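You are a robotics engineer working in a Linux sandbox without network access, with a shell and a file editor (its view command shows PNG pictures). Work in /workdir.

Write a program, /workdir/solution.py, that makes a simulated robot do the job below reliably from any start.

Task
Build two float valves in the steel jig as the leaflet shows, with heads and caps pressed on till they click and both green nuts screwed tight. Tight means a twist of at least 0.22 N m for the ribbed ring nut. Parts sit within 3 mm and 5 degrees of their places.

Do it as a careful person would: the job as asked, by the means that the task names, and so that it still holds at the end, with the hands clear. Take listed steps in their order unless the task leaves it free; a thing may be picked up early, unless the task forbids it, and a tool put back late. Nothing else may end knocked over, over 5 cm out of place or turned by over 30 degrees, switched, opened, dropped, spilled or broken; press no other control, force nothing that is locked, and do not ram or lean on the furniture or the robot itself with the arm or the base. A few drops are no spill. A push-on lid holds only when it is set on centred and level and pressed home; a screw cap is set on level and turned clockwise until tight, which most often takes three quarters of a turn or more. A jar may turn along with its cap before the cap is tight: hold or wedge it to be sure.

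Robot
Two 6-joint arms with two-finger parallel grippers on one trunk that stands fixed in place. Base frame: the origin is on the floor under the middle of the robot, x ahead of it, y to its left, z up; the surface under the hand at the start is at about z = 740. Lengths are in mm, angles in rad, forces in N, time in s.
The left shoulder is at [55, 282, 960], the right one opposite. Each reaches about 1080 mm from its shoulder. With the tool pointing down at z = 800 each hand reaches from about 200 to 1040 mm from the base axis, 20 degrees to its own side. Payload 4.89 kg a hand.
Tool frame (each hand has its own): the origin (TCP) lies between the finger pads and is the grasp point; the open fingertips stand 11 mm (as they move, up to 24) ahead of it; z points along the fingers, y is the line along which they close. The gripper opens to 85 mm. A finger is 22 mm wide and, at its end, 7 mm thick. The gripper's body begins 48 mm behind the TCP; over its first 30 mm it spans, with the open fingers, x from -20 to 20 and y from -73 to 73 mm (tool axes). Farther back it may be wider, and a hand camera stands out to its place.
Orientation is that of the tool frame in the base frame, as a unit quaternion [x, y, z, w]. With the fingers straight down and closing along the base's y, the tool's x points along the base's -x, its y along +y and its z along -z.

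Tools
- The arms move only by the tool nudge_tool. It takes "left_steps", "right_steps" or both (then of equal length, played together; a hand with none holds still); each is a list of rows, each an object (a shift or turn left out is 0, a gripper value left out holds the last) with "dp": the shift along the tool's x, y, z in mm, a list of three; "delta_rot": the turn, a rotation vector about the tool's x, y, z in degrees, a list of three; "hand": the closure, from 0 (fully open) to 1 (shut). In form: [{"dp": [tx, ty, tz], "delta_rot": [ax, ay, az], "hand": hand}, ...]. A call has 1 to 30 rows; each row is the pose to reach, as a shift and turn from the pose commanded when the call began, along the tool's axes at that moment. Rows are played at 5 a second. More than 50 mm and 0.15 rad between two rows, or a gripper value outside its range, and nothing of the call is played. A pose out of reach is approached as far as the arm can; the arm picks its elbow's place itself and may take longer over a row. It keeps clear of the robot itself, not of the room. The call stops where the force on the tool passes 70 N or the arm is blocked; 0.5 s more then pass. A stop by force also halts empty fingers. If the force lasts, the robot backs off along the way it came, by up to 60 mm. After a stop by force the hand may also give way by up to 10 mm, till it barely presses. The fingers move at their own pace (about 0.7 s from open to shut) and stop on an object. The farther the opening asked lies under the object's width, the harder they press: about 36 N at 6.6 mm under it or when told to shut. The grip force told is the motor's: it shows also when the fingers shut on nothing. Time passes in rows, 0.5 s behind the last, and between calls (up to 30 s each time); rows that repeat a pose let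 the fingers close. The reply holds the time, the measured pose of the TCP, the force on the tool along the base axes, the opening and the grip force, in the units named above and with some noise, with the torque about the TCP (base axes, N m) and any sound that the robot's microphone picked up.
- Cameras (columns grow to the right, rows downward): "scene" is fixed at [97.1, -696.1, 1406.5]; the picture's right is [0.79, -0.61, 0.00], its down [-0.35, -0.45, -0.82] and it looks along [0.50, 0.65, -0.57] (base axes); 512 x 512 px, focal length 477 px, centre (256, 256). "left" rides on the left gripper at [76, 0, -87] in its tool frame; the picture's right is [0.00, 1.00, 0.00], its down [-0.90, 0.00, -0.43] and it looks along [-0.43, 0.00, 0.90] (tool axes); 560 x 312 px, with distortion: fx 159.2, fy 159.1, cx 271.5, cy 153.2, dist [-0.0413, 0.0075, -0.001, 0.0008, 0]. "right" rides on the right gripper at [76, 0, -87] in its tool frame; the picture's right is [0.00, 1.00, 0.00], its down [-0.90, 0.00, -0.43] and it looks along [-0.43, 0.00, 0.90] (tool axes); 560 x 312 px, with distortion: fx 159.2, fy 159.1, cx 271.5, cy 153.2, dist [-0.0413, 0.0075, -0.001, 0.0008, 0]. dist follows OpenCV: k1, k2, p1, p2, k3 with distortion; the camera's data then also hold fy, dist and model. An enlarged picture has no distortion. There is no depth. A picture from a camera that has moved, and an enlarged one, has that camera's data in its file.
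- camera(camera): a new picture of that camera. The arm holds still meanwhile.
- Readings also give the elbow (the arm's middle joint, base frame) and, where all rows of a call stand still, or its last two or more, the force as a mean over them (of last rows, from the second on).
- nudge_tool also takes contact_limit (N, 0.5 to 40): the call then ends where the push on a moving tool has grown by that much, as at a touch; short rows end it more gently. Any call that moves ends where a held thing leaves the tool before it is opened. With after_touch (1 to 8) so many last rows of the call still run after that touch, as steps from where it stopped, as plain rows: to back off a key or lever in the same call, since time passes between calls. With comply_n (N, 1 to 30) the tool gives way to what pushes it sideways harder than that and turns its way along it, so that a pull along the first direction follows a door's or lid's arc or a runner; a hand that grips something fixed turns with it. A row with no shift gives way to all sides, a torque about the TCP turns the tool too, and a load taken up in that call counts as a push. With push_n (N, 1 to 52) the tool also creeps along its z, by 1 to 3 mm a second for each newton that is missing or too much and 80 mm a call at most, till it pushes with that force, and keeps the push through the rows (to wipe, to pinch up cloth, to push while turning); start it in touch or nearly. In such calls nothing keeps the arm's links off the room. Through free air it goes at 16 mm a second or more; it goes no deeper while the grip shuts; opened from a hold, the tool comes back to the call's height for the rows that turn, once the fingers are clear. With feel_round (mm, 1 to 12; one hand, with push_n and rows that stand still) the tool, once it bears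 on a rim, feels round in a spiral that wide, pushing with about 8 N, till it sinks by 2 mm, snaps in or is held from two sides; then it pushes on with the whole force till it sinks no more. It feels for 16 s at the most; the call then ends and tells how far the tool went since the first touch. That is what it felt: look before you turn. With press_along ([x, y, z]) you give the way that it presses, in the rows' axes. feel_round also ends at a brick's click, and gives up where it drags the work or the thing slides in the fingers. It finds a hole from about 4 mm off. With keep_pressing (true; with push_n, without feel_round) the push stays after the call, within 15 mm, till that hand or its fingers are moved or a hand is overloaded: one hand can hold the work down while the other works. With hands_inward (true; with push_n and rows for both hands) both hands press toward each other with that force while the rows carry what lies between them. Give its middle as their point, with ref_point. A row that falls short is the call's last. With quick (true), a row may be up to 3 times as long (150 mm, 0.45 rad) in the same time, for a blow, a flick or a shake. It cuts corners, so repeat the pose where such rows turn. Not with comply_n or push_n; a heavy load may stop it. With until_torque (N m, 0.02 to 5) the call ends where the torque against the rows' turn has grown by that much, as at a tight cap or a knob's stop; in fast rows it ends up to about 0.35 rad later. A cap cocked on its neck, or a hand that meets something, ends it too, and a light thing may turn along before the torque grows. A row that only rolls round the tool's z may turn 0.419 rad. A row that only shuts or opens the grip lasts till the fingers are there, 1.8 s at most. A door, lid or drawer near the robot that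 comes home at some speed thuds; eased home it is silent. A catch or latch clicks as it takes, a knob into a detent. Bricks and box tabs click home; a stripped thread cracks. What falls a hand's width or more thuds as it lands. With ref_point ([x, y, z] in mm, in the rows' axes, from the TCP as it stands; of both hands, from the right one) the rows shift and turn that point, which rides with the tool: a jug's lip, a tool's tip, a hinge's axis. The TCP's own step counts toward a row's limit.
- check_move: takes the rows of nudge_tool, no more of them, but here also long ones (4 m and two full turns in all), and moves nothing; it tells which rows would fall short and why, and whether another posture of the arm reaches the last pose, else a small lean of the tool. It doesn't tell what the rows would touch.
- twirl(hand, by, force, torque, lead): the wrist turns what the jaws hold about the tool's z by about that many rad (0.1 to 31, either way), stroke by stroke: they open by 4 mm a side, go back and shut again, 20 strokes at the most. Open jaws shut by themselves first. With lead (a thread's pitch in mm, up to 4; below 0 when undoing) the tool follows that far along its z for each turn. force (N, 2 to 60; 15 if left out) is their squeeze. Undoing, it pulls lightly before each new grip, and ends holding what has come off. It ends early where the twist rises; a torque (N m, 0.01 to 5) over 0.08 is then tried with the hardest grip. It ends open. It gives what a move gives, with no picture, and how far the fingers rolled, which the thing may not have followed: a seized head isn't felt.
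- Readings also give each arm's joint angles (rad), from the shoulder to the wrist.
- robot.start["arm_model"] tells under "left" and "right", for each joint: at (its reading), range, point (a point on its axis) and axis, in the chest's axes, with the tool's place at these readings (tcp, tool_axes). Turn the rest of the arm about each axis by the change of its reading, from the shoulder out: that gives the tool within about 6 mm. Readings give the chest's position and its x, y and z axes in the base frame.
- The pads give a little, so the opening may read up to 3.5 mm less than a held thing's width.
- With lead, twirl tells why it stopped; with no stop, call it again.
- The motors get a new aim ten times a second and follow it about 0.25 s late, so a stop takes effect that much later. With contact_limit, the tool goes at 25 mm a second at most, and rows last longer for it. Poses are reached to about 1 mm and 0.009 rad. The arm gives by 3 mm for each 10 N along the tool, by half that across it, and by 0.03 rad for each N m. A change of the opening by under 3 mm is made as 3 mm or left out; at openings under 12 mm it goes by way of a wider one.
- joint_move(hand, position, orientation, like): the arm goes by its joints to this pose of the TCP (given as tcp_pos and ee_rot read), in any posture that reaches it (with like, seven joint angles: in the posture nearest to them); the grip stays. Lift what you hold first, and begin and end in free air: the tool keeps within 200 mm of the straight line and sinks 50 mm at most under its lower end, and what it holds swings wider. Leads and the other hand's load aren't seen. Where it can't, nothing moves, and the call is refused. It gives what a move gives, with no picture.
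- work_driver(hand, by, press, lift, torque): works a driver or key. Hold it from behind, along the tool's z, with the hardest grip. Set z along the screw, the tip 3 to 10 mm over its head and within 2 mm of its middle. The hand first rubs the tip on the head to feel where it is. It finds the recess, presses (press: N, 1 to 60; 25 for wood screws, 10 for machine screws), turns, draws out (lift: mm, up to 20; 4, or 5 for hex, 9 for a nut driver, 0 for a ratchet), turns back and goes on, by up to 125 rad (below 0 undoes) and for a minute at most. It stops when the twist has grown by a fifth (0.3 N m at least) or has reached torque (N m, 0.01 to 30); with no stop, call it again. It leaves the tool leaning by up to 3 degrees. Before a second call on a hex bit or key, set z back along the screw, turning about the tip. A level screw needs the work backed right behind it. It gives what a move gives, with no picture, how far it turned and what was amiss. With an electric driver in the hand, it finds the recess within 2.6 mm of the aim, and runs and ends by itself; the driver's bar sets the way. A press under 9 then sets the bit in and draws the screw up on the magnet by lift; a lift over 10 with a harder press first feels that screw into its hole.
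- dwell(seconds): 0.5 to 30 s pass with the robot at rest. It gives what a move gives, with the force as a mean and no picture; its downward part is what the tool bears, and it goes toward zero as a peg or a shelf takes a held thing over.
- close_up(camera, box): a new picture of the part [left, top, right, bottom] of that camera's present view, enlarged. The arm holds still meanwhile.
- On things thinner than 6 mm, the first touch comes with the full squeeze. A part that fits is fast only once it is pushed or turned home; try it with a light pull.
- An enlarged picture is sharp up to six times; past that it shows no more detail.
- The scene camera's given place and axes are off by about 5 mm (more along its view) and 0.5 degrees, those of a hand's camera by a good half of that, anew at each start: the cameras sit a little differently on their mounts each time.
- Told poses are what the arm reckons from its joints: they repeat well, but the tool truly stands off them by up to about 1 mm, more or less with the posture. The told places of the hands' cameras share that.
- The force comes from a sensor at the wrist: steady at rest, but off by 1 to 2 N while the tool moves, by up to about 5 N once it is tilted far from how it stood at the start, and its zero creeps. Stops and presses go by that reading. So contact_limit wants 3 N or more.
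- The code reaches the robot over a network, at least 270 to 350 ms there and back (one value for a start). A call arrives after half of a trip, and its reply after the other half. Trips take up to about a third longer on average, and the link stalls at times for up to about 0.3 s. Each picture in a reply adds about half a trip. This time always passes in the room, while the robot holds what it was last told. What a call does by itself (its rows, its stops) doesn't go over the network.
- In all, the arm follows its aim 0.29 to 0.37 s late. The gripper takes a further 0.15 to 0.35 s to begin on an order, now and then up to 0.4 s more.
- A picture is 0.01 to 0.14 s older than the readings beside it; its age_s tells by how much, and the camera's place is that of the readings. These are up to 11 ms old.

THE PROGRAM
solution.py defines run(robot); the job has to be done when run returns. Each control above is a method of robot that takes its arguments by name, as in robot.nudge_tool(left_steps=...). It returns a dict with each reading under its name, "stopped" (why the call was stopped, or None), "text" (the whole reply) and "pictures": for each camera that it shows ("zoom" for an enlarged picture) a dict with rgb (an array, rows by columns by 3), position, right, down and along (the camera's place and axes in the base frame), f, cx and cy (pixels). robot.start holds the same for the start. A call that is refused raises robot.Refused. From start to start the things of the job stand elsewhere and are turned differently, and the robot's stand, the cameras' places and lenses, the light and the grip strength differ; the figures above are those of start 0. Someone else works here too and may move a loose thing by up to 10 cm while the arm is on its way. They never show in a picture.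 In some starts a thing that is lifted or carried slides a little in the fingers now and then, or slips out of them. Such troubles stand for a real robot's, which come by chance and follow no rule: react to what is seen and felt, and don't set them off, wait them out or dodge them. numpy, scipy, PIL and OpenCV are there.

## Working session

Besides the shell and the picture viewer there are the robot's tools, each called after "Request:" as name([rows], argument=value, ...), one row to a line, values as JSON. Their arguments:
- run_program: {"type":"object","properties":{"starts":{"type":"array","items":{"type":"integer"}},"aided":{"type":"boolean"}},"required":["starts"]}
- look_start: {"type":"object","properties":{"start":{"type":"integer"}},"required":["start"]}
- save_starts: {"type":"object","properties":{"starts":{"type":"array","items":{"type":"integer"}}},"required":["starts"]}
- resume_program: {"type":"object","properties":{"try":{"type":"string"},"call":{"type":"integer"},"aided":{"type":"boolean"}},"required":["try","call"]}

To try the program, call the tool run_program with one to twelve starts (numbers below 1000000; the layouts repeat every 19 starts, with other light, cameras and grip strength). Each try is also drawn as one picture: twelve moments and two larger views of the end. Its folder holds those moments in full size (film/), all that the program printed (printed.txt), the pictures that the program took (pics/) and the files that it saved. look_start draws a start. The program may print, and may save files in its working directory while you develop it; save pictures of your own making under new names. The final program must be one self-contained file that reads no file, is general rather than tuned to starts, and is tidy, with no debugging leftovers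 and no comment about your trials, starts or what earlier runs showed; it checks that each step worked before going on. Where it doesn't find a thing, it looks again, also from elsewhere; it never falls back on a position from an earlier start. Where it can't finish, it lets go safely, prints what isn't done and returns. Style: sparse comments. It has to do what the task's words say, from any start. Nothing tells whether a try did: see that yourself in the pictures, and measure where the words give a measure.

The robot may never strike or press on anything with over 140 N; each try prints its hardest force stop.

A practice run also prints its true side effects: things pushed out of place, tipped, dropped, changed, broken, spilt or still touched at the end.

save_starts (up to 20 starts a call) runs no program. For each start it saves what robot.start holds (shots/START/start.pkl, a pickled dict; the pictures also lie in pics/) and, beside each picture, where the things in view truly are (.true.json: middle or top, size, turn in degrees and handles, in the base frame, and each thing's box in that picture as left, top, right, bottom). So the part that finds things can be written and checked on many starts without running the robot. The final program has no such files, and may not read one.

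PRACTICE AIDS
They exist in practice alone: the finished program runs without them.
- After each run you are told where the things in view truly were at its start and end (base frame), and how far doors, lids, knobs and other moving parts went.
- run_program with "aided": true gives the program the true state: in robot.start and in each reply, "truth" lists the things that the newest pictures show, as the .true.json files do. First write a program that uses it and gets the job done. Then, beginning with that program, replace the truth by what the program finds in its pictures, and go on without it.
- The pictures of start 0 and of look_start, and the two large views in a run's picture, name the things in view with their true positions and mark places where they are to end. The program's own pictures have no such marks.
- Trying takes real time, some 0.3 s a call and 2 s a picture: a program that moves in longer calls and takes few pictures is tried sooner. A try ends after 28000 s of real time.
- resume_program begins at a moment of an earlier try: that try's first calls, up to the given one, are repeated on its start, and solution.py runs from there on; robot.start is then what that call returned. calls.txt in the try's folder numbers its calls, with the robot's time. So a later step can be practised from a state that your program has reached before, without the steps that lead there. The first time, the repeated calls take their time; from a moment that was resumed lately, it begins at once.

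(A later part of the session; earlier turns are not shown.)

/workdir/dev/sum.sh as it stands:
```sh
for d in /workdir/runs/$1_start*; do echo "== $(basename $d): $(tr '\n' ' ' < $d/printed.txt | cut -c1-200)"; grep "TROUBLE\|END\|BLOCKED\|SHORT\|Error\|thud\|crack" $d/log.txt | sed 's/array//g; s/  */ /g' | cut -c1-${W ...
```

Request:
run_program(starts=[58,59,60,61,62,64,65,69,72,73,74,75])

```text
start 58: the program ran to its end; ended at 1896 s after 1246 calls; force stops 0; side effects: none; picture: runs/046_start58/film.png
truly, at the start (base frame, mm): riser tube middle [767.0, 437.0, 757.0], turned -179.0 degrees; height collar middle [646.0, 179.0, 758.0], turned 97.0 degrees; float guard middle [768.0, 188.0, 764.0], turned -90.0 degrees; ring float middle [766.0, 67.0, 771.0], turned -52.0 degrees; inlet filter middle [632.0, 64.0, 768.0], turned -6.0 degrees; rubber diaphragm middle [604.0, 355.0, 747.0], turned 160.0 degrees; pilot insert middle [595.0, 216.0, 759.0], turned -90.0 degrees; riser tube middle [778.0, -243.0, 831.0], turned 75.0 degrees; height collar middle [679.0, -355.0, 758.0], turned -92.0 degrees; float guard middle [796.0, -338.0, 764.0], turned 6.0 degrees; ring float middle [790.0, -472.0, 771.0], turned 101.0 degrees; inlet filter middle [669.0, -525.0, 748.0], turned 1.0 degrees; rubber diaphragm middle [607.0, -270.0, 759.0], turned -148.0 degrees; pilot insert middle [620.0, -329.0, 759.0], turned 75.0 degrees; spout head middle [680.0, 106.0, 772.0], turned -90.0 degrees; ribbed ring nut middle [656.0, 284.0, 754.0], turned 132.0 degrees
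truly, at the end (base frame, mm): riser tube middle [660.0, -30.0, 842.0], turned 93.0 degrees; height collar middle [660.0, -29.0, 818.0], turned 114.0 degrees; float guard middle [660.0, -30.0, 848.0], turned -88.0 degrees; ring float middle [661.0, -30.0, 859.0], turned -54.0 degrees; inlet filter middle [660.0, -30.0, 917.0], turned 18.0 degrees; rubber diaphragm middle [661.0, -30.0, 959.0], turned 162.0 degrees; pilot insert middle [661.0, -31.0, 970.0], turned -79.0 degrees; riser tube middle [660.0, -150.0, 842.0], turned 86.0 degrees; height collar middle [661.0, -150.0, 818.0], turned -127.0 degrees; float guard middle [659.0, -149.0, 848.0], turned 10.0 degrees; ring float middle [660.0, -150.0, 859.0], turned 99.0 degrees; inlet filter middle [660.0, -149.0, 917.0], turned 72.0 degrees; rubber diaphragm middle [660.0, -150.0, 959.0], turned -149.0 degrees; pilot insert middle [660.0, -150.0, 970.0], turned 78.0 degrees; spout head middle [660.0, -37.0, 935.0], turned -91.0 degrees; ribbed ring nut middle [661.0, -30.0, 960.0], turned 116.0 degrees
The left valve has all its parts.
The right valve has all its parts.

start 59: the program ran to its end; ended at 1979 s after 1316 calls; force stops 0; side effects: none; picture: runs/046_start59/film.png
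truly, at the start (base frame, mm): riser tube middle [891.0, 341.0, 757.0], turned 89.0 degrees; height collar middle [656.0, 221.0, 758.0], turned 166.0 degrees; float guard middle [718.0, 238.0, 764.0], turned -90.0 degrees; ring float middle [718.0, 150.0, 771.0], turned -90.0 degrees; inlet filter middle [571.0, 158.0, 768.0], turned -22.0 degrees; rubber diaphragm middle [520.0, 343.0, 753.0], turned 101.0 degrees; pilot insert middle [545.0, 266.0, 759.0], turned -90.0 degrees; riser tube middle [750.0, -242.0, 831.0], turned 19.0 degrees; height collar middle [603.0, -314.0, 758.0], turned 19.0 degrees; float guard middle [718.0, -312.0, 764.0], turned -90.0 degrees; ring float middle [735.0, -422.0, 771.0], turned 162.0 degrees; inlet filter middle [461.0, -335.0, 748.0], turned 109.0 degrees; rubber diaphragm middle [489.0, -224.0, 751.0], turned 89.0 degrees; pilot insert middle [577.0, -392.0, 759.0], turned -1.0 degrees; spout head middle [642.0, 361.0, 762.0], turned 116.0 degrees; ribbed ring nut middle [508.0, 103.0, 752.0], turned -178.0 degrees
truly, at the end (base frame, mm): riser tube middle [610.0, 20.0, 842.0], turned 93.0 degrees; height collar middle [611.0, 20.0, 818.0], turned 177.0 degrees; float guard middle [611.0, 20.0, 848.0], turned -80.0 degrees; ring float middle [610.0, 19.0, 859.0], turned -82.0 degrees; inlet filter middle [611.0, 20.0, 917.0], turned -41.0 degrees; rubber diaphragm middle [610.0, 20.0, 959.0], turned 133.0 degrees; pilot insert middle [610.0, 20.0, 970.0], turned -87.0 degrees; riser tube middle [610.0, -100.0, 842.0], turned 26.0 degrees; height collar middle [610.0, -100.0, 818.0], turned 35.0 degrees; float guard middle [610.0, -99.0, 848.0], turned -90.0 degrees; ring float middle [610.0, -99.0, 859.0], turned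 165.0 degrees; inlet filter middle [611.0, -100.0, 917.0], turned -45.0 degrees; rubber diaphragm middle [609.0, -100.0, 959.0], turned 89.0 degrees; pilot insert middle [609.0, -100.0, 970.0], turned 1.0 degrees; spout head middle [610.0, 13.0, 935.0], turned -90.0 degrees; ribbed ring nut middle [610.0, 20.0, 960.0], turned 98.0 degrees
The left valve has all its parts.
The right valve has all its parts.

start 60: the program ran to its end; ended at 1019 s after 904 calls; force stops 0; side effects: none; picture: runs/046_start60/film.png
truly, at the start (base frame, mm): riser tube middle [718.0, 323.0, 833.0], turned -90.0 degrees; height collar middle [630.0, 240.0, 758.0], turned -90.0 degrees; float guard middle [718.0, 238.0, 764.0], turned -90.0 degrees; ring float middle [739.0, 154.0, 771.0], turned 83.0 degrees; inlet filter middle [543.0, 115.0, 768.0], turned -116.0 degrees; rubber diaphragm middle [468.0, 307.0, 747.0], turned 93.0 degrees; pilot insert middle [545.0, 266.0, 759.0], turned -90.0 degrees; riser tube middle [817.0, -219.0, 809.0], turned 88.0 degrees; height collar middle [630.0, -310.0, 758.0], turned -90.0 degrees; float guard middle [751.0, -305.0, 764.0], turned -111.0 degrees; ring float middle [718.0, -400.0, 771.0], turned -90.0 degrees; inlet filter middle [531.0, -431.0, 768.0], turned 162.0 degrees; rubber diaphragm middle [531.0, -200.0, 756.0], turned 90.0 degrees; pilot insert middle [545.0, -284.0, 759.0], turned -90.0 degrees; spout head middle [619.0, 108.0, 762.0], turned -99.0 degrees; ribbed ring nut middle [649.0, 345.0, 754.0], turned 166.0 degrees
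truly, at the end (base frame, mm): riser tube middle [610.0, 20.0, 842.0], turned -88.0 degrees; height collar middle [610.0, 20.0, 818.0], turned -76.0 degrees; float guard middle [610.0, 20.0, 848.0], turned -82.0 degrees; ring float middle [610.0, 21.0, 859.0], turned 83.0 degrees; inlet filter middle [609.0, 20.0, 917.0], turned 166.0 degrees; rubber diaphragm middle [468.0, 307.0, 747.0], turned 93.0 degrees; pilot insert middle [545.0, 266.0, 759.0], turned -90.0 degrees; riser tube middle [610.0, -100.0, 842.0], turned 149.0 degrees; height collar middle [610.0, -101.0, 818.0], turned -127.0 degrees; float guard middle [610.0, -101.0, 848.0], turned -113.0 degrees; ring float middle [609.0, -101.0, 859.0], turned -91.0 degrees; rubber diaphragm middle [530.0, -200.0, 756.0], turned 90.0 degrees; pilot insert middle [545.0, -284.0, 759.0], turned -90.0 degrees; spout head middle [619.0, 108.0, 762.0], turned -99.0 degrees; ribbed ring nut middle [649.0, 345.0, 754.0], turned 166.0 degrees; dust cap middle [545.0, 204.0, 754.0], turned -90.0 degrees
The job isn't done: the left hand can't get to look at the head.
The left valve isn't done: it lacks the head; it lacks the diaphragm; it lacks the insert; it lacks the nut; it lacks the cap.
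The right valve isn't done: it lacks the diaphragm; it lacks the insert; it lacks the nut; it lacks the cap.

start 61: the program ran to its end; ended at 1929 s after 1333 calls; force stops 0; side effects: none; picture: runs/046_start61/film.png
truly, at the start (base frame, mm): riser tube middle [801.0, 319.0, 831.0], turned -23.0 degrees; height collar middle [680.0, 240.0, 758.0], turned -90.0 degrees; float guard middle [821.0, 228.0, 762.0], turned -148.0 degrees; ring float middle [806.0, 132.0, 771.0], turned 144.0 degrees; inlet filter middle [729.0, 132.0, 768.0], turned 1.0 degrees; rubber diaphragm middle [547.0, 333.0, 752.0], turned -78.0 degrees; pilot insert middle [595.0, 266.0, 759.0], turned -90.0 degrees; riser tube middle [801.0, -260.0, 831.0], turned -72.0 degrees; height collar middle [669.0, -334.0, 758.0], turned -173.0 degrees; float guard middle [752.0, -330.0, 764.0], turned 1.0 degrees; ring float middle [827.0, -349.0, 768.0], turned -85.0 degrees; inlet filter middle [540.0, -469.0, 748.0], turned 147.0 degrees; rubber diaphragm middle [595.0, -222.0, 759.0], turned -90.0 degrees; pilot insert middle [595.0, -284.0, 759.0], turned -90.0 degrees; spout head middle [680.0, 156.0, 772.0], turned -90.0 degrees; ribbed ring nut middle [680.0, 320.0, 754.0], turned -90.0 degrees
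truly, at the end (base frame, mm): riser tube middle [659.0, 20.0, 842.0], turned 30.0 degrees; height collar middle [659.0, 20.0, 818.0], turned -54.0 degrees; float guard middle [660.0, 20.0, 848.0], turned -147.0 degrees; ring float middle [659.0, 20.0, 859.0], turned 143.0 degrees; inlet filter middle [660.0, 20.0, 917.0], turned -13.0 degrees; rubber diaphragm middle [660.0, 20.0, 959.0], turned -76.0 degrees; pilot insert middle [660.0, 19.0, 970.0], turned -90.0 degrees; riser tube middle [660.0, -100.0, 842.0], turned -33.0 degrees; height collar middle [660.0, -100.0, 818.0], turned -113.0 degrees; float guard middle [659.0, -100.0, 848.0], turned 4.0 degrees; ring float middle [660.0, -100.0, 859.0], turned -86.0 degrees; inlet filter middle [660.0, -100.0, 917.0], turned -138.0 degrees; rubber diaphragm middle [660.0, -100.0, 959.0], turned -88.0 degrees; pilot insert middle [661.0, -101.0, 969.0], turned -86.0 degrees; spout head middle [660.0, 13.0, 935.0], turned -90.0 degrees; ribbed ring nut middle [660.0, 20.0, 960.0], turned -99.0 degrees
The left valve has all its parts.
The right valve has all its parts.

start 62: the program ran to its end; ended at 1846 s after 1183 calls; force stops 0; side effects: none; picture: runs/046_start62/film.png
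truly, at the start (base frame, mm): riser tube middle [800.0, 398.0, 831.0], turned -147.0 degrees; height collar middle [654.0, 301.0, 758.0], turned 104.0 degrees; float guard middle [768.0, 288.0, 764.0], turned -90.0 degrees; ring float middle [803.0, 192.0, 771.0], turned -72.0 degrees; inlet filter middle [522.0, 222.0, 748.0], turned -78.0 degrees; rubber diaphragm middle [590.0, 436.0, 747.0], turned 66.0 degrees; pilot insert middle [595.0, 316.0, 759.0], turned -90.0 degrees; riser tube middle [807.0, -174.0, 831.0], turned -3.0 degrees; height collar middle [681.0, -215.0, 758.0], turned 0.0 degrees; float guard middle [821.0, -267.0, 762.0], turned 37.0 degrees; ring float middle [802.0, -378.0, 771.0], turned 74.0 degrees; inlet filter middle [629.0, -416.0, 748.0], turned -176.0 degrees; rubber diaphragm middle [595.0, -172.0, 759.0], turned -90.0 degrees; pilot insert middle [595.0, -234.0, 759.0], turned -90.0 degrees; spout head middle [666.0, 151.0, 765.0], turned 90.0 degrees; ribbed ring nut middle [656.0, 380.0, 754.0], turned -16.0 degrees
truly, at the end (base frame, mm): riser tube middle [660.0, 70.0, 842.0], turned -148.0 degrees; height collar middle [660.0, 70.0, 818.0], turned 100.0 degrees; float guard middle [659.0, 69.0, 848.0], turned -91.0 degrees; ring float middle [660.0, 70.0, 859.0], turned -73.0 degrees; inlet filter middle [660.0, -49.0, 917.0], turned 84.0 degrees; rubber diaphragm middle [660.0, 71.0, 959.0], turned 66.0 degrees; pilot insert middle [660.0, 70.0, 970.0], turned -95.0 degrees; riser tube middle [660.0, -50.0, 842.0], turned 34.0 degrees; height collar middle [660.0, -49.0, 818.0], turned -3.0 degrees; float guard middle [661.0, -49.0, 848.0], turned 41.0 degrees; ring float middle [660.0, -50.0, 859.0], turned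 79.0 degrees; inlet filter middle [660.0, 70.0, 917.0], turned -27.0 degrees; rubber diaphragm middle [660.0, -49.0, 959.0], turned -89.0 degrees; pilot insert middle [660.0, -50.0, 969.0], turned -94.0 degrees; spout head middle [660.0, 63.0, 935.0], turned -92.0 degrees; ribbed ring nut middle [660.0, 71.0, 960.0], turned -27.0 degrees
The left valve has all its parts.
The right valve has all its parts.

start 64: the program ran to its end; ended at 1166 s after 857 calls; force stops 0; side effects: none; picture: runs/046_start64/film.png
truly, at the start (base frame, mm): riser tube middle [757.0, 292.0, 831.0], turned -19.0 degrees; height collar middle [630.0, 190.0, 758.0], turned -90.0 degrees; float guard middle [772.0, 193.0, 762.0], turned -59.0 degrees; ring float middle [705.0, 85.0, 771.0], turned -119.0 degrees; inlet filter middle [541.0, 21.0, 748.0], turned -15.0 degrees; rubber diaphragm middle [462.0, 279.0, 747.0], turned 7.0 degrees; pilot insert middle [545.0, 216.0, 759.0], turned -90.0 degrees; riser tube middle [709.0, -252.0, 831.0], turned -175.0 degrees; height collar middle [644.0, -354.0, 758.0], turned -92.0 degrees; float guard middle [716.0, -354.0, 764.0], turned -106.0 degrees; ring float middle [767.0, -494.0, 769.0], turned 17.0 degrees; inlet filter middle [491.0, -432.0, 762.0], turned 149.0 degrees; rubber diaphragm middle [560.0, -240.0, 756.0], turned 69.0 degrees; pilot insert middle [559.0, -326.0, 759.0], turned -92.0 degrees; spout head middle [630.0, 106.0, 772.0], turned -90.0 degrees; ribbed ring nut middle [616.0, 313.0, 754.0], turned -37.0 degrees
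truly, at the end (base frame, mm): riser tube middle [609.0, -30.0, 842.0], turned 29.0 degrees; height collar middle [609.0, -30.0, 818.0], turned -122.0 degrees; float guard middle [610.0, -30.0, 848.0], turned -56.0 degrees; ring float middle [609.0, -29.0, 859.0], turned -119.0 degrees; inlet filter middle [609.0, -30.0, 917.0], turned 49.0 degrees; rubber diaphragm middle [609.0, -29.0, 959.0], turned 5.0 degrees; pilot insert middle [545.0, 216.0, 759.0], turned -90.0 degrees; riser tube middle [610.0, -150.0, 842.0], turned -153.0 degrees; height collar middle [610.0, -150.0, 818.0], turned -125.0 degrees; float guard middle [610.0, -150.0, 848.0], turned -110.0 degrees; ring float middle [610.0, -149.0, 859.0], turned 19.0 degrees; inlet filter middle [610.0, -150.0, 917.0], turned 150.0 degrees; rubber diaphragm middle [560.0, -240.0, 756.0], turned 69.0 degrees; pilot insert middle [559.0, -326.0, 759.0], turned -92.0 degrees; spout head middle [610.0, -37.0, 935.0], turned -90.0 degrees; ribbed ring nut middle [616.0, 313.0, 754.0], turned -37.0 degrees
The job isn't done: there is no way to grip the diaphragm.
The left valve isn't done: it lacks the insert; it lacks the nut; it lacks the cap.
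The right valve isn't done: it lacks the diaphragm; it lacks the insert; it lacks the nut; it lacks the cap.

start 65: the program ran to its end; ended at 1839 s after 1134 calls; force stops 0; side effects: none; picture: runs/046_start65/film.png
truly, at the start (base frame, mm): riser tube middle [768.0, 326.0, 825.0], turned 33.0 degrees; height collar middle [680.0, 190.0, 758.0], turned -90.0 degrees; float guard middle [799.0, 188.0, 764.0], turned -56.0 degrees; ring float middle [808.0, 51.0, 769.0], turned 70.0 degrees; inlet filter middle [701.0, 34.0, 756.0], turned 174.0 degrees; rubber diaphragm middle [568.0, 350.0, 747.0], turned 160.0 degrees; pilot insert middle [595.0, 216.0, 759.0], turned -90.0 degrees; riser tube middle [729.0, -252.0, 831.0], turned 145.0 degrees; height collar middle [680.0, -360.0, 758.0], turned -90.0 degrees; float guard middle [771.0, -342.0, 764.0], turned 22.0 degrees; ring float middle [748.0, -446.0, 771.0], turned 165.0 degrees; inlet filter middle [556.0, -456.0, 768.0], turned -83.0 degrees; rubber diaphragm middle [566.0, -247.0, 753.0], turned 138.0 degrees; pilot insert middle [595.0, -334.0, 759.0], turned -90.0 degrees; spout head middle [680.0, 106.0, 772.0], turned -90.0 degrees; ribbed ring nut middle [672.0, 315.0, 753.0], turned -166.0 degrees
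truly, at the end (base frame, mm): riser tube middle [660.0, -30.0, 842.0], turned 33.0 degrees; height collar middle [660.0, -30.0, 818.0], turned -122.0 degrees; float guard middle [660.0, -30.0, 848.0], turned -51.0 degrees; ring float middle [660.0, -30.0, 859.0], turned 74.0 degrees; inlet filter middle [660.0, -30.0, 917.0], turned -130.0 degrees; rubber diaphragm middle [660.0, -31.0, 959.0], turned 159.0 degrees; pilot insert middle [661.0, -31.0, 969.0], turned -86.0 degrees; riser tube middle [660.0, -150.0, 842.0], turned 148.0 degrees; height collar middle [660.0, -151.0, 818.0], turned -55.0 degrees; float guard middle [660.0, -150.0, 848.0], turned 55.0 degrees; ring float middle [660.0, -150.0, 859.0], turned 167.0 degrees; inlet filter middle [661.0, -150.0, 917.0], turned -72.0 degrees; rubber diaphragm middle [659.0, -150.0, 959.0], turned 146.0 degrees; pilot insert middle [659.0, -150.0, 970.0], turned -87.0 degrees; spout head middle [660.0, -37.0, 935.0], turned -90.0 degrees; ribbed ring nut middle [661.0, -31.0, 960.0], turned 94.0 degrees
The left valve has all its parts.
The right valve has all its parts.

start 69: the program ran to its end; ended at 1189 s after 869 calls; force stops 0; side effects: none; picture: runs/046_start69/film.png
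truly, at the start (base frame, mm): riser tube middle [681.0, 321.0, 831.0], turned 127.0 degrees; height collar middle [630.0, 240.0, 758.0], turned -90.0 degrees; float guard middle [718.0, 238.0, 764.0], turned -90.0 degrees; ring float middle [755.0, 106.0, 769.0], turned 157.0 degrees; inlet filter middle [570.0, 150.0, 768.0], turned 129.0 degrees; rubber diaphragm middle [495.0, 337.0, 752.0], turned -120.0 degrees; pilot insert middle [545.0, 266.0, 759.0], turned -90.0 degrees; riser tube middle [747.0, -173.0, 825.0], turned -148.0 degrees; height collar middle [630.0, -310.0, 758.0], turned -90.0 degrees; float guard middle [736.0, -301.0, 764.0], turned -176.0 degrees; ring float middle [738.0, -422.0, 771.0], turned 38.0 degrees; inlet filter middle [575.0, -479.0, 748.0], turned 17.0 degrees; rubber diaphragm middle [543.0, -186.0, 752.0], turned -176.0 degrees; pilot insert middle [545.0, -284.0, 759.0], turned -90.0 degrees; spout head middle [630.0, 156.0, 772.0], turned -90.0 degrees; ribbed ring nut middle [497.0, 165.0, 754.0], turned -66.0 degrees
truly, at the end (base frame, mm): riser tube middle [610.0, 20.0, 842.0], turned 149.0 degrees; height collar middle [610.0, 20.0, 818.0], turned -126.0 degrees; float guard middle [610.0, 20.0, 848.0], turned -88.0 degrees; ring float middle [610.0, 20.0, 859.0], turned 154.0 degrees; inlet filter middle [610.0, 20.0, 917.0], turned 110.0 degrees; rubber diaphragm middle [610.0, 20.0, 959.0], turned -127.0 degrees; pilot insert middle [545.0, 266.0, 759.0], turned -90.0 degrees; riser tube middle [610.0, -100.0, 842.0], turned -147.0 degrees; height collar middle [609.0, -100.0, 818.0], turned -59.0 degrees; float guard middle [610.0, -100.0, 848.0], turned -175.0 degrees; ring float middle [610.0, -100.0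, 859.0], turned 39.0 degrees; rubber diaphragm middle [543.0, -186.0, 752.0], turned -176.0 degrees; pilot insert middle [545.0, -284.0, 759.0], turned -90.0 degrees; spout head middle [610.0, 13.0, 935.0], turned -90.0 degrees; ribbed ring nut middle [497.0, 165.0, 754.0], turned -66.0 degrees; dust cap middle [561.0, 216.0, 754.0], turned -88.0 degrees
The job isn't done: there is no way to grip the diaphragm.
The left valve isn't done: it lacks the insert; it lacks the nut; it lacks the cap.
The right valve isn't done: it lacks the diaphragm; it lacks the insert; it lacks the nut; it lacks the cap.

start 72: the program ran to its end; ended at 1701 s after 1105 calls; force stops 0; side effects: none; picture: runs/046_start72/film.png
truly, at the start (base frame, mm): riser tube middle [718.0, 273.0, 833.0], turned -90.0 degrees; height collar middle [628.0, 211.0, 758.0], turned 166.0 degrees; float guard middle [754.0, 191.0, 764.0], turned 126.0 degrees; ring float middle [718.0, 100.0, 771.0], turned -90.0 degrees; inlet filter middle [586.0, 86.0, 768.0], turned 36.0 degrees; rubber diaphragm middle [564.0, 313.0, 753.0], turned -118.0 degrees; pilot insert middle [571.0, 239.0, 759.0], turned 178.0 degrees; riser tube middle [719.0, -269.0, 833.0], turned -88.0 degrees; height collar middle [634.0, -355.0, 758.0], turned -88.0 degrees; float guard middle [523.0, -487.0, 764.0], turned 27.0 degrees; ring float middle [777.0, -439.0, 769.0], turned 59.0 degrees; inlet filter middle [492.0, -295.0, 762.0], turned 52.0 degrees; rubber diaphragm middle [546.0, -270.0, 759.0], turned -88.0 degrees; pilot insert middle [548.0, -332.0, 759.0], turned -88.0 degrees; spout head middle [647.0, 85.0, 765.0], turned 174.0 degrees; ribbed ring nut middle [630.0, 270.0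, 754.0], turned -90.0 degrees
truly, at the end (base frame, mm): riser tube middle [610.0, -30.0, 842.0], turned -89.0 degrees; height collar middle [609.0, -30.0, 818.0], turned 122.0 degrees; float guard middle [609.0, -30.0, 848.0], turned 127.0 degrees; ring float middle [609.0, -30.0, 859.0], turned -91.0 degrees; inlet filter middle [610.0, -30.0, 917.0], turned 36.0 degrees; rubber diaphragm middle [611.0, -31.0, 959.0], turned -27.0 degrees; pilot insert middle [611.0, -31.0, 970.0], turned -174.0 degrees; riser tube middle [610.0, -150.0, 842.0], turned -89.0 degrees; height collar middle [610.0, -150.0, 818.0], turned -56.0 degrees; float guard middle [610.0, -150.0, 848.0], turned 24.0 degrees; ring float middle [610.0, -151.0, 859.0], turned 56.0 degrees; inlet filter middle [611.0, -150.0, 917.0], turned 49.0 degrees; rubber diaphragm middle [610.0, -151.0, 959.0], turned -85.0 degrees; pilot insert middle [610.0, -150.0, 970.0], turned -87.0 degrees; spout head middle [610.0, -37.0, 935.0], turned -90.0 degrees; ribbed ring nut middle [610.0, -30.0, 960.0], turned -94.0 degrees
The left valve has all its parts.
The right valve has all its parts.

start 73: the program ran to its end; ended at 1991 s after 1298 calls; force stops 0; side effects: none; picture: runs/046_start73/film.png
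truly, at the start (base frame, mm): riser tube middle [803.0, 290.0, 831.0], turned 53.0 degrees; height collar middle [696.0, 160.0, 758.0], turned 90.0 degrees; float guard middle [723.0, 223.0, 764.0], turned 82.0 degrees; ring float middle [803.0, 88.0, 771.0], turned 2.0 degrees; inlet filter middle [594.0, 70.0, 768.0], turned 120.0 degrees; rubber diaphragm middle [509.0, 148.0, 747.0], turned 63.0 degrees; pilot insert middle [644.0, 213.0, 759.0], turned -102.0 degrees; riser tube middle [611.0, -477.0, 831.0], turned 131.0 degrees; height collar middle [680.0, -360.0, 758.0], turned -90.0 degrees; float guard middle [782.0, -350.0, 764.0], turned 32.0 degrees; ring float middle [796.0, -455.0, 771.0], turned 137.0 degrees; inlet filter middle [518.0, -308.0, 748.0], turned -112.0 degrees; rubber diaphragm middle [543.0, -462.0, 751.0], turned -104.0 degrees; pilot insert middle [595.0, -334.0, 759.0], turned -90.0 degrees; spout head middle [665.0, 78.0, 763.0], turned 140.0 degrees; ribbed ring nut middle [685.0, 312.0, 754.0], turned 40.0 degrees
truly, at the end (base frame, mm): riser tube middle [660.0, -30.0, 842.0], turned 87.0 degrees; height collar middle [661.0, -30.0, 818.0], turned 76.0 degrees; float guard middle [660.0, -30.0, 848.0], turned 82.0 degrees; ring float middle [660.0, -30.0, 859.0], turned 0.0 degrees; inlet filter middle [661.0, -30.0, 917.0], turned 33.0 degrees; rubber diaphragm middle [661.0, -31.0, 959.0], turned 61.0 degrees; pilot insert middle [661.0, -31.0, 969.0], turned -101.0 degrees; riser tube middle [660.0, -150.0, 842.0], turned 148.0 degrees; height collar middle [659.0, -150.0, 818.0], turned -126.0 degrees; float guard middle [660.0, -150.0, 848.0], turned 41.0 degrees; ring float middle [660.0, -151.0, 859.0], turned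 135.0 degrees; inlet filter middle [659.0, -150.0, 917.0], turned 109.0 degrees; rubber diaphragm middle [660.0, -151.0, 959.0], turned -108.0 degrees; pilot insert middle [661.0, -151.0, 969.0], turned -88.0 degrees; spout head middle [660.0, -37.0, 935.0], turned -91.0 degrees; ribbed ring nut middle [661.0, -31.0, 960.0], turned 112.0 degrees
The left valve has all its parts.
The right valve has all its parts.

start 74: the program ran to its end; ended at 1769 s after 1186 calls; force stops 0; side effects: none; picture: runs/046_start74/film.png
truly, at the start (base frame, mm): riser tube middle [798.0, 543.0, 757.0], turned -178.0 degrees; height collar middle [691.0, 263.0, 758.0], turned -100.0 degrees; float guard middle [800.0, 310.0, 764.0], turned -53.0 degrees; ring float middle [778.0, 168.0, 771.0], turned -142.0 degrees; inlet filter middle [618.0, 175.0, 768.0], turned -101.0 degrees; rubber diaphragm middle [577.0, 412.0, 753.0], turned 59.0 degrees; pilot insert middle [668.0, 319.0, 759.0], turned 80.0 degrees; riser tube middle [813.0, -91.0, 757.0], turned -173.0 degrees; height collar middle [680.0, -260.0, 758.0], turned -90.0 degrees; float guard middle [797.0, -253.0, 764.0], turned -86.0 degrees; ring float middle [822.0, -372.0, 769.0], turned -42.0 degrees; inlet filter middle [615.0, -133.0, 762.0], turned -73.0 degrees; rubber diaphragm middle [618.0, -388.0, 753.0], turned 167.0 degrees; pilot insert middle [595.0, -234.0, 759.0], turned -90.0 degrees; spout head middle [692.0, 190.0, 765.0], turned 51.0 degrees; ribbed ring nut middle [670.0, 408.0, 754.0], turned 71.0 degrees
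truly, at the end (base frame, mm): riser tube middle [660.0, -50.0, 842.0], turned 31.0 degrees; height collar middle [660.0, 70.0, 818.0], turned -144.0 degrees; float guard middle [661.0, 70.0, 848.0], turned -48.0 degrees; ring float middle [660.0, 69.0, 859.0], turned -138.0 degrees; inlet filter middle [661.0, 70.0, 917.0], turned -63.0 degrees; rubber diaphragm middle [660.0, 70.0, 959.0], turned 88.0 degrees; pilot insert middle [660.0, 70.0, 969.0], turned 79.0 degrees; riser tube middle [660.0, 70.0, 842.0], turned 147.0 degrees; height collar middle [660.0, -51.0, 818.0], turned -127.0 degrees; float guard middle [661.0, -50.0, 848.0], turned -82.0 degrees; ring float middle [661.0, -50.0, 859.0], turned -42.0 degrees; inlet filter middle [660.0, -51.0, 917.0], turned -85.0 degrees; rubber diaphragm middle [659.0, -51.0, 959.0], turned -170.0 degrees; pilot insert middle [660.0, -50.0, 970.0], turned -91.0 degrees; spout head middle [660.0, 63.0, 935.0], turned -89.0 degrees; ribbed ring nut middle [660.0, 70.0, 960.0], turned 64.0 degrees
The left valve has all its parts.
The right valve has all its parts.

start 75: the program ran to its end; ended at 1858 s after 1149 calls; force stops 0; side effects: none; picture: runs/046_start75/film.png
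truly, at the start (base frame, mm): riser tube middle [787.0, 449.0, 757.0], turned 8.0 degrees; height collar middle [680.0, 190.0, 758.0], turned -90.0 degrees; float guard middle [816.0, 201.0, 763.0], turned -68.0 degrees; ring float middle [761.0, 113.0, 771.0], turned -162.0 degrees; inlet filter middle [729.0, 244.0, 768.0], turned 174.0 degrees; rubber diaphragm middle [512.0, 254.0, 747.0], turned -6.0 degrees; pilot insert middle [595.0, 216.0, 759.0], turned -90.0 degrees; riser tube middle [778.0, -276.0, 833.0], turned -89.0 degrees; height collar middle [691.0, -360.0, 758.0], turned -89.0 degrees; float guard middle [779.0, -361.0, 764.0], turned -89.0 degrees; ring float middle [799.0, -503.0, 769.0], turned 31.0 degrees; inlet filter middle [803.0, -425.0, 768.0], turned -154.0 degrees; rubber diaphragm middle [605.0, -273.0, 759.0], turned -89.0 degrees; pilot insert middle [606.0, -335.0, 759.0], turned -89.0 degrees; spout head middle [680.0, 106.0, 772.0], turned -90.0 degrees; ribbed ring nut middle [648.0, 284.0, 754.0], turned 135.0 degrees
truly, at the end (base frame, mm): riser tube middle [660.0, -30.0, 842.0], turned -147.0 degrees; height collar middle [660.0, -29.0, 818.0], turned -119.0 degrees; float guard middle [660.0, -30.0, 848.0], turned -66.0 degrees; ring float middle [660.0, -29.0, 859.0], turned -161.0 degrees; inlet filter middle [660.0, -30.0, 917.0], turned 171.0 degrees; rubber diaphragm middle [660.0, -30.0, 959.0], turned -8.0 degrees; pilot insert middle [661.0, -31.0, 969.0], turned -88.0 degrees; riser tube middle [660.0, -150.0, 842.0], turned -90.0 degrees; height collar middle [660.0, -150.0, 818.0], turned -57.0 degrees; float guard middle [661.0, -150.0, 848.0], turned -92.0 degrees; ring float middle [660.0, -150.0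, 859.0], turned 30.0 degrees; inlet filter middle [660.0, -150.0, 917.0], turned -153.0 degrees; rubber diaphragm middle [660.0, -150.0, 959.0], turned -88.0 degrees; pilot insert middle [661.0, -150.0, 970.0], turned -91.0 degrees; spout head middle [661.0, -37.0, 935.0], turned -90.0 degrees; ribbed ring nut middle [661.0, -30.0, 960.0], turned 118.0 degrees
The left valve has all its parts.
The right valve has all its parts.
```

```bash
cd /workdir; W=170 bash dev/sum.sh 046 | cut -c1-200 | head -120
```

```text
== 046_start58: The left valve has all its parts. The right valve has all its parts. 
[243 340s] TROUBLE the collar has gone from its place
[641 873s] TROUBLE the filter doesn't sit right on the right valve
[1246 1896s] END cpu 85.34 real 1885.71 MB 276
== 046_start59: The left valve has all its parts. The right valve has all its parts. 
[565 747s] TROUBLE the right arm has no free way to [484. 9. 960.]
[580 747s] TROUBLE the right arm has no free way to [484. 9. 960.]
[1181 1780s] TROUBLE the cap has gone from its place
[1316 1979s] END cpu 99.34 real 2077.34 MB 263
== 046_start60: The job isn't done: the left hand can't get to look at the head. The left valve isn't done: it lacks the head; it lacks the diaphragm; it lacks the insert; it lacks the nut; it lacks t
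[679 898s] TROUBLE the left hand can't get to look at the head
[724 898s] TROUBLE the left hand can't get to look at the head
[769 898s] TROUBLE the left hand can't get to look at the head
[814 898s] TROUBLE the left hand can't get to look at the head
[859 898s] TROUBLE the left hand can't get to look at the head
[904 898s] TROUBLE the left hand can't get to look at the head
[904 898s] END cpu 76.49 real 740.54 MB 267
== 046_start61: The left valve has all its parts. The right valve has all its parts. 
[501 672s] TROUBLE the filter doesn't sit right on the left valve
[549 728s] TROUBLE the filter doesn't sit right on the left valve
[604 794s] TROUBLE the filter doesn't sit right on the left valve
[651 851s] TROUBLE the filter doesn't sit right on the left valve
[700 908s] TROUBLE the filter doesn't sit right on the left valve
[1333 1929s] END cpu 79.61 real 1946.47 MB 274
== 046_start62: The left valve has all its parts. The right valve has all its parts. 
[1183 1846s] END cpu 82.52 real 1825.39 MB 271
== 046_start64: The job isn't done: there is no way to grip the diaphragm. The left valve isn't done: it lacks the insert; it lacks the nut; it lacks the cap. The right valve isn't done: it lacks the 
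[735 1022s] TROUBLE there is no way to grip the diaphragm
[759 1049s] TROUBLE there is no way to grip the diaphragm
[783 1077s] TROUBLE there is no way to grip the diaphragm
[807 1105s] TROUBLE there is no way to grip the diaphragm
[831 1133s] TROUBLE there is no way to grip the diaphragm
[855 1161s] TROUBLE there is no way to grip the diaphragm
[857 1165s] END cpu 86.12 real 811.92 MB 273
== 046_start65: The left valve has all its parts. The right valve has all its parts. 
[1134 1838s] END cpu 78.26 real 1819.27 MB 263
== 046_start69: The job isn't done: there is no way to grip the diaphragm. The left valve isn't done: it lacks the insert; it lacks the nut; it lacks the cap. The right valve isn't done: it lacks the 
[747 1042s] TROUBLE there is no way to grip the diaphragm
[771 1071s] TROUBLE there is no way to grip the diaphragm
[795 1099s] TROUBLE there is no way to grip the diaphragm
[819 1127s] TROUBLE there is no way to grip the diaphragm
[843 1155s] TROUBLE there is no way to grip the diaphragm
[867 1184s] TROUBLE there is no way to grip the diaphragm
[869 1188s] END cpu 87.52 real 826.11 MB 255
== 046_start72: The left valve has all its parts. The right valve has all its parts. 
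[1105 1700s] END cpu 73.39 real 1706.14 MB 266
== 046_start73: The left valve has all its parts. The right valve has all its parts. 
[601 827s] TROUBLE the filter doesn't sit right on the right valve
[645 880s] TROUBLE the filter doesn't sit right on the right valve
[1298 1991s] END cpu 91.58 real 1983.83 MB 260
== 046_start74: The left valve has all its parts. The right valve has all its parts. 
[1186 1768s] END cpu 87.98 real 1764.15 MB 273
== 046_start75: The left valve has all its parts. The right valve has all its parts. 
[568 822s] TROUBLE the filter doesn't sit right on the right valve
[1149 1858s] END cpu 76.04 real 1816.15 MB 262
```

```bash
cd /workdir; cat dev/lg.sh; awk -F'[][ ]' '$2>=575 && $2<=640' runs/046_start60/log.txt | cut -c1-260 | head -60; echo ------; awk -F'[][ ]' '$2>=525 && $2<=556' runs/046_start59/log.txt | cut -c1-260 | head -40; grep -c CHECK runs/046_*/log.txt
```

```text
awk -F'[][ ]' -v a=$2 -v b=$3 '$2>=a && $2<=b' /workdir/runs/$1/log.txt | grep -v "STATE\|rated$4" | sed 's/array//g; s/  */ /g' | cut -c1-${W:-190}
[576 819s] way left [array([630.,  67., 994.])]
[579 822s] way left [array([630., -23., 994.])]
[581 824s]   fit 64 inspect filter [609.8  21.2 916.9] tilt 0.03 support 0.69 latest 0.52
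[581 824s] inspect filter left [-0.6 -0.4  0.1] 0.69 free [-0.1 -0.1  0.8] 0.95 0.75
[581 824s]   fit 65 centre filter [609.8  21.2 917. ] tilt 0.03 support 0.69 latest 0.52
[581 824s] off centre [-47.8  -7.2] 0.65 0.69
[581 824s] STATE
[582 824s] way left [array([ 541.,  291., 1050.])]
[584 830s] way right [array([ 651., -342.,  858.])]
[587 832s] way right [array([ 652., -432.,  857.])]
[590 835s] way right [array([ 632., -387.,  858.])]
[592 838s]   fit 66 locate head [ 630.4 -385.9  771.4] tilt 0.0 support 0.69 latest 0.71
[592 838s] grip right head top 13 53 [ 630.4 -385.9  806.6] 0.07 0.0
[593 838s] way right [array([ 630., -386.,  848.])]
[600 851s]   fit 67 take head [ 630.4 -386.   771.4] tilt 0.12 support 0.68 latest 0.66
[603 855s] way right [array([ 630., -386.,  876.]), array([ 654.,  -73., 1025.])]
[606 859s] way right [array([ 654., -123., 1025.])]
[608 862s]   fit 68 mate tube [610.6 -98.4 842. ] tilt 0.27 support 0.61 latest 0.56
[608 862s] mate [610.4 -99.  927.1] [610.5 -98.8 927. ]
[609 862s]   fit 69 hold head [ 655.9 -122.6  988.6] tilt 0.11 support 0.69 latest 0.69
[609 862s] in hand [-1.3  0.  61.1] [-1.1  0.5 61.5] 0.19
[610 862s] way right [array([ 610.,  -99., 1020.])]
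[615 873s]     reply right [610.2 -99.5 974.6] F [ 0.1 -0.7 -0.6] open 40.9 stopped in row 10 (right hand): the force on the tool changed by as much as was asked; the commanded pose now  
[615 873s] set on head right bottom [610.8 -98.9 913. ] seat 909 drop -2.0 [ 0.1 -0.7 -0.6]
[616 874s]    press 1.5 [610.  -99.7 974.6] [ 0.3 -0.1  2.7]
[617 876s]    press 3.0 [610.  -99.5 974.6] [ 0.1 -0.3  4.7]
[618 877s]    press 4.5 [610.1 -99.5 974.6] [-0.6 -0.7  9.1]
[619 879s]    press 6.0 [610.3 -99.4 974.6] [-0.6 -0.8 10.9]
[620 880s]    press 7.5 [610.  -99.6 974.2] [-0.4 -0.2 14.4]
[621 882s]    press 9.0 [610.4 -99.4 973.9] [-1.4 -0.8 16.7]
[622 883s]    press 10.5 [610.2 -99.6 973.5] [-0.9 -0.7 18.7]
[623 884s]     reply right [610.  -99.7 969.6] F [ 0.   0.  13.7] open 40.9  snap
[623 884s]    press 12.0 [610.  -99.7 969.6] [ 0.   0.  13.7]
[625 888s] let go right [ 609.6 -100.1  970.1] 13.6 [ 0.1 -0.2 -0.1]
[627 890s] way right [array([ 630.,  -54., 1020.])]
[630 892s] way right [array([ 630., -144., 1020.])]
[632 894s]   fit 70 inspect head [610.1 -99.2 934.9] tilt 0.19 support 0.62 latest 0.58
[632 894s] inspect head right [-0.4 -0.4 -0.1] 0.62 free [ 0.1  0.  -0.9] 1.0 0.66
[632 894s] STATE
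[633 894s] way right [array([ 541., -369., 1050.])]
[635 898s]     CHECK left left hand would fall short: row 10 (row 10: joint 6 at its end (1 is at the shoulder); short by 2.0 mm and 0.314 rad; another posture of the arm reaches the last pose)
[636 898s]     CHECK left left hand would fall short: row 10 (row 10: joint 6 at its end (1 is at the shoulder); short by 2.0 mm and 0.314 rad; another posture of the arm reaches the last pose)
[637 898s]     CHECK left left hand would fall short: row 27 (row 27: joint 6 at its end (1 is at the shoulder); short by 2.0 mm and 0.314 rad; another posture of the arm reaches the last pose)
[638 898s]     CHECK left left hand would fall short: row 10, 11 (row 10: joint 6 at its end (1 is at the shoulder); short by 2.0 mm and 0.314 rad; another posture of the arm reaches the last pose)
[639 898s]     CHECK left left hand would fall short: row 14, 15 (row 14: joint 6 at its end (1 is at the shoulder); short by 1.0 mm and 0.314 rad; another posture of the arm reaches the last pose)
[640 898s]     CHECK left left hand would fall short: row 27, 28 (row 27: joint 6 at its end (1 is at the shoulder); short by 2.0 mm and 0.314 rad; another posture of the arm reaches the last pose)
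------
[527 713s] way left [array([629., -26., 993.])]
[529 716s]   fit 49 inspect filter [609.4  19.  916.8] tilt 0.05 support 0.79 latest 0.72
[529 716s] inspect filter left [ 0.5 -0.2 -0. ] 0.79 free [ 0.1 -0.2 -0. ] 0.77 0.78
[529 716s]   fit 50 centre filter [609.4  19.  916.8] tilt 0.05 support 0.79 latest 0.71
[529 716s] off centre [28.6  3. ] 0.6 0.79
[529 716s] STATE
[530 716s] way left [array([ 539.,  289., 1050.])]
[532 720s] way right [array([ 468., -376.,  837.]), array([ 468., -376.,  825.])]
[536 727s] way right [array([ 435., -292.,  820.])]
[539 730s] way right [array([ 470., -327.,  820.])]
[541 732s]   fit 51 locate filter [ 459.5 -336.1  748.2] tilt 85.24 support 0.74 latest 0.71
[541 732s] grip right filter side 5.5 26.2 [ 465.2 -333.1  766.3] -159.47 5.37
[542 732s] way right [array([ 468., -330.,  811.])]
[548 742s]   fit 52 take filter [ 459.6 -336.1  748.1] tilt 85.15 support 0.72 latest 0.69
[551 747s]     CHECK right right hand would fall short: row 13, 14, 15 (row 13: joint 6 at its end (1 is at the shoulder); short by 16.0 mm and 3.107 rad; another posture of the arm reaches the last pose)
[552 747s]     CHECK right right hand would fall short: row 12, 13, 14, 15, 16, 17, 18, 19, 20, 21, 22, 23, 24, 25, 26, 27, 28, 29 (row 12: joint 6 at its end (1 is at the shoulder); short by 11.0 mm and 2.845 rad; another post
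[553 747s]     CHECK right right hand would fall short: row 13, 14, 15 (row 13: joint 6 at its end (1 is at the shoulder); short by 16.0 mm and 3.107 rad; another posture of the arm reaches the last pose)
[554 747s]     CHECK right right hand would fall short: row 12, 13, 14, 15, 16, 17, 18, 19, 20, 21, 22, 23, 24, 25, 26, 27, 28, 29 (row 12: joint 6 at its end (1 is at the shoulder); short by 11.0 mm and 2.845 rad; another post
[555 747s]     CHECK right right hand would fall short: row 13, 14, 15, 16 (row 13: joint 6 at its end (1 is at the shoulder); short by 16.0 mm and 3.107 rad; another posture of the arm reaches the last pose)
[556 747s]     CHECK right right hand would fall short: row 12, 13, 14, 15, 16, 17, 18, 19, 20, 21, 22, 23, 24, 25, 26, 27, 28, 29, 30 (row 12: joint 6 at its end (1 is at the shoulder); short by 11.0 mm and 2.845 rad; another 
runs/046_start58/log.txt:0
runs/046_start59/log.txt:30
runs/046_start60/log.txt:270
runs/046_start61/log.txt:0
runs/046_start62/log.txt:0
runs/046_start64/log.txt:0
runs/046_start65/log.txt:0
runs/046_start69/log.txt:0
runs/046_start72/log.txt:0
runs/046_start73/log.txt:0
runs/046_start74/log.txt:0
runs/046_start75/log.txt:0
```

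```bash
cd /workdir; awk -F'[][ ]' '$2>=722 && $2<=760' runs/046_start64/log.txt | grep -v " way " | cut -c1-220 | head -30; echo -----;  awk -F'[][ ]' '$2>=735 && $2<=772' runs/046_start69/log.txt | grep -v " way " | cut -c1-220 | head -30; cat dev/run.py
```

```text
[724 1007s]   fit 74 inspect diaphragm [610.  -30.  958.9] tilt 0.05 support 0.82 latest 0.79
[724 1007s] inspect diaphragm left [-0.3  0.4  0.1] 0.82 free [-0.  -0.  -0.1] 0.5 0.78
[724 1007s] STATE
[735 1022s]    pin 1.4 [ 561.4 -238.8  761.1]
[735 1022s]   fit 75 locate diaphragm [ 561.1 -240.9  754.6] tilt 16.36 support 0.77 latest 0.74
[735 1022s] STATE
[759 1049s]    pin 1.4 [ 560.8 -238.9  762.8]
[759 1049s]    pin 1.4 [ 560.8 -238.9  762.9]
[759 1049s]   fit 76 locate diaphragm [ 560.9 -241.1  755.1] tilt 15.88 support 0.61 latest 0.58
[759 1049s] STATE
-----
[736 1028s]   fit 78 inspect diaphragm [609.7  21.  958.8] tilt 0.04 support 0.68 latest 0.6
[736 1028s] inspect diaphragm left [-0.2  0.  -0. ] 0.68 free [ 0.1  0.  -0.5] 0.88 0.64
[736 1028s] STATE
[747 1042s]    pin 1.31 [ 543.4 -183.   758. ]
[747 1042s]   fit 79 locate diaphragm [ 543.2 -185.7  751.5] tilt 22.53 support 0.6 latest 0.59
[747 1042s] STATE
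[771 1071s]    pin 1.29 [ 543.1 -183.   759.1]
[771 1071s]    pin 1.29 [ 543.1 -182.9  759.3]
[771 1071s]   fit 80 locate diaphragm [ 543.3 -185.7  751.6] tilt 22.03 support 0.61 latest 0.56
[771 1071s] STATE
exec(open('/workdir/dev/lib.py').read())
ALLSH={s.name:s for s in (*PARTS,SOCKET)}|{'plate':PLATE,'leaflet':LEAFLET,'sockets':SOCKETS}|{f'holder{i}':s for i,s in enumerate(HOLDERS)}
def unpack(t): return Thing(gripper(int(t[0][7:])) if t[0].startswith('gripper') else ALLSH[t[0]],Pose(t[1],t[2]))
class Run:
    def __init__(s,name):
        s.dir=glob.glob(f'/workdir/runs/{name}*')[0]; s.name=s.dir.split('/')[-1]; s.L=pickle.load(open(s.dir+'/log.pkl','rb')); s.fits=s.L['fits']
        s.pics=sorted(glob.glob(s.dir+'/pics/*_zoom.png'),key=lambda f:int(f.split('/')[-1].split('_')[0]))[-len(s.L['views']):]
    def view(s,i):
        d=s.L['views'][i]; h=FakeHand(d['side']); h.mount=Pose(*d['mount']); h.balance=d['balance']; h.shift=d['shift']; h.opening=d['opening']
        v=View(dict(d['pic'],rgb=np.array(Image.open(s.pics[i]).convert('RGB'))),h); v.call=d['call']; return v
    def calls(s,a,b): return [s.view(i) for i,d in enumerate(s.L['views']) if a<=d['call']<=b]
    def fit(s,i):
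        f=s.fits[i]; return unpack(f['thing']),[s.view(j) for j in f['views']],[unpack(o) for o in f['others']]
    def ids(s,tag=None,name=None): return [i for i,f in enumerate(s.fits) if tag in(None,f['tag']) and name in(None,f['thing'][0])]
    def tiles(s,i,plain=False,zoom=1):
        t,V,O=s.fit(i); return [overlay(v,[] if plain else [t],O,zoom=zoom,text=f"{s.name} {i} {s.fits[i]['tag']} c{v.call}") for v in V]
    def show(s,ids,cols=4,**k): montage([x for i in ids for x in s.tiles(i,**k)],cols)
    def state(s,call=None):
        S=s.L['states']; return S[max(k for k in S if call is None or k<=call)]
```

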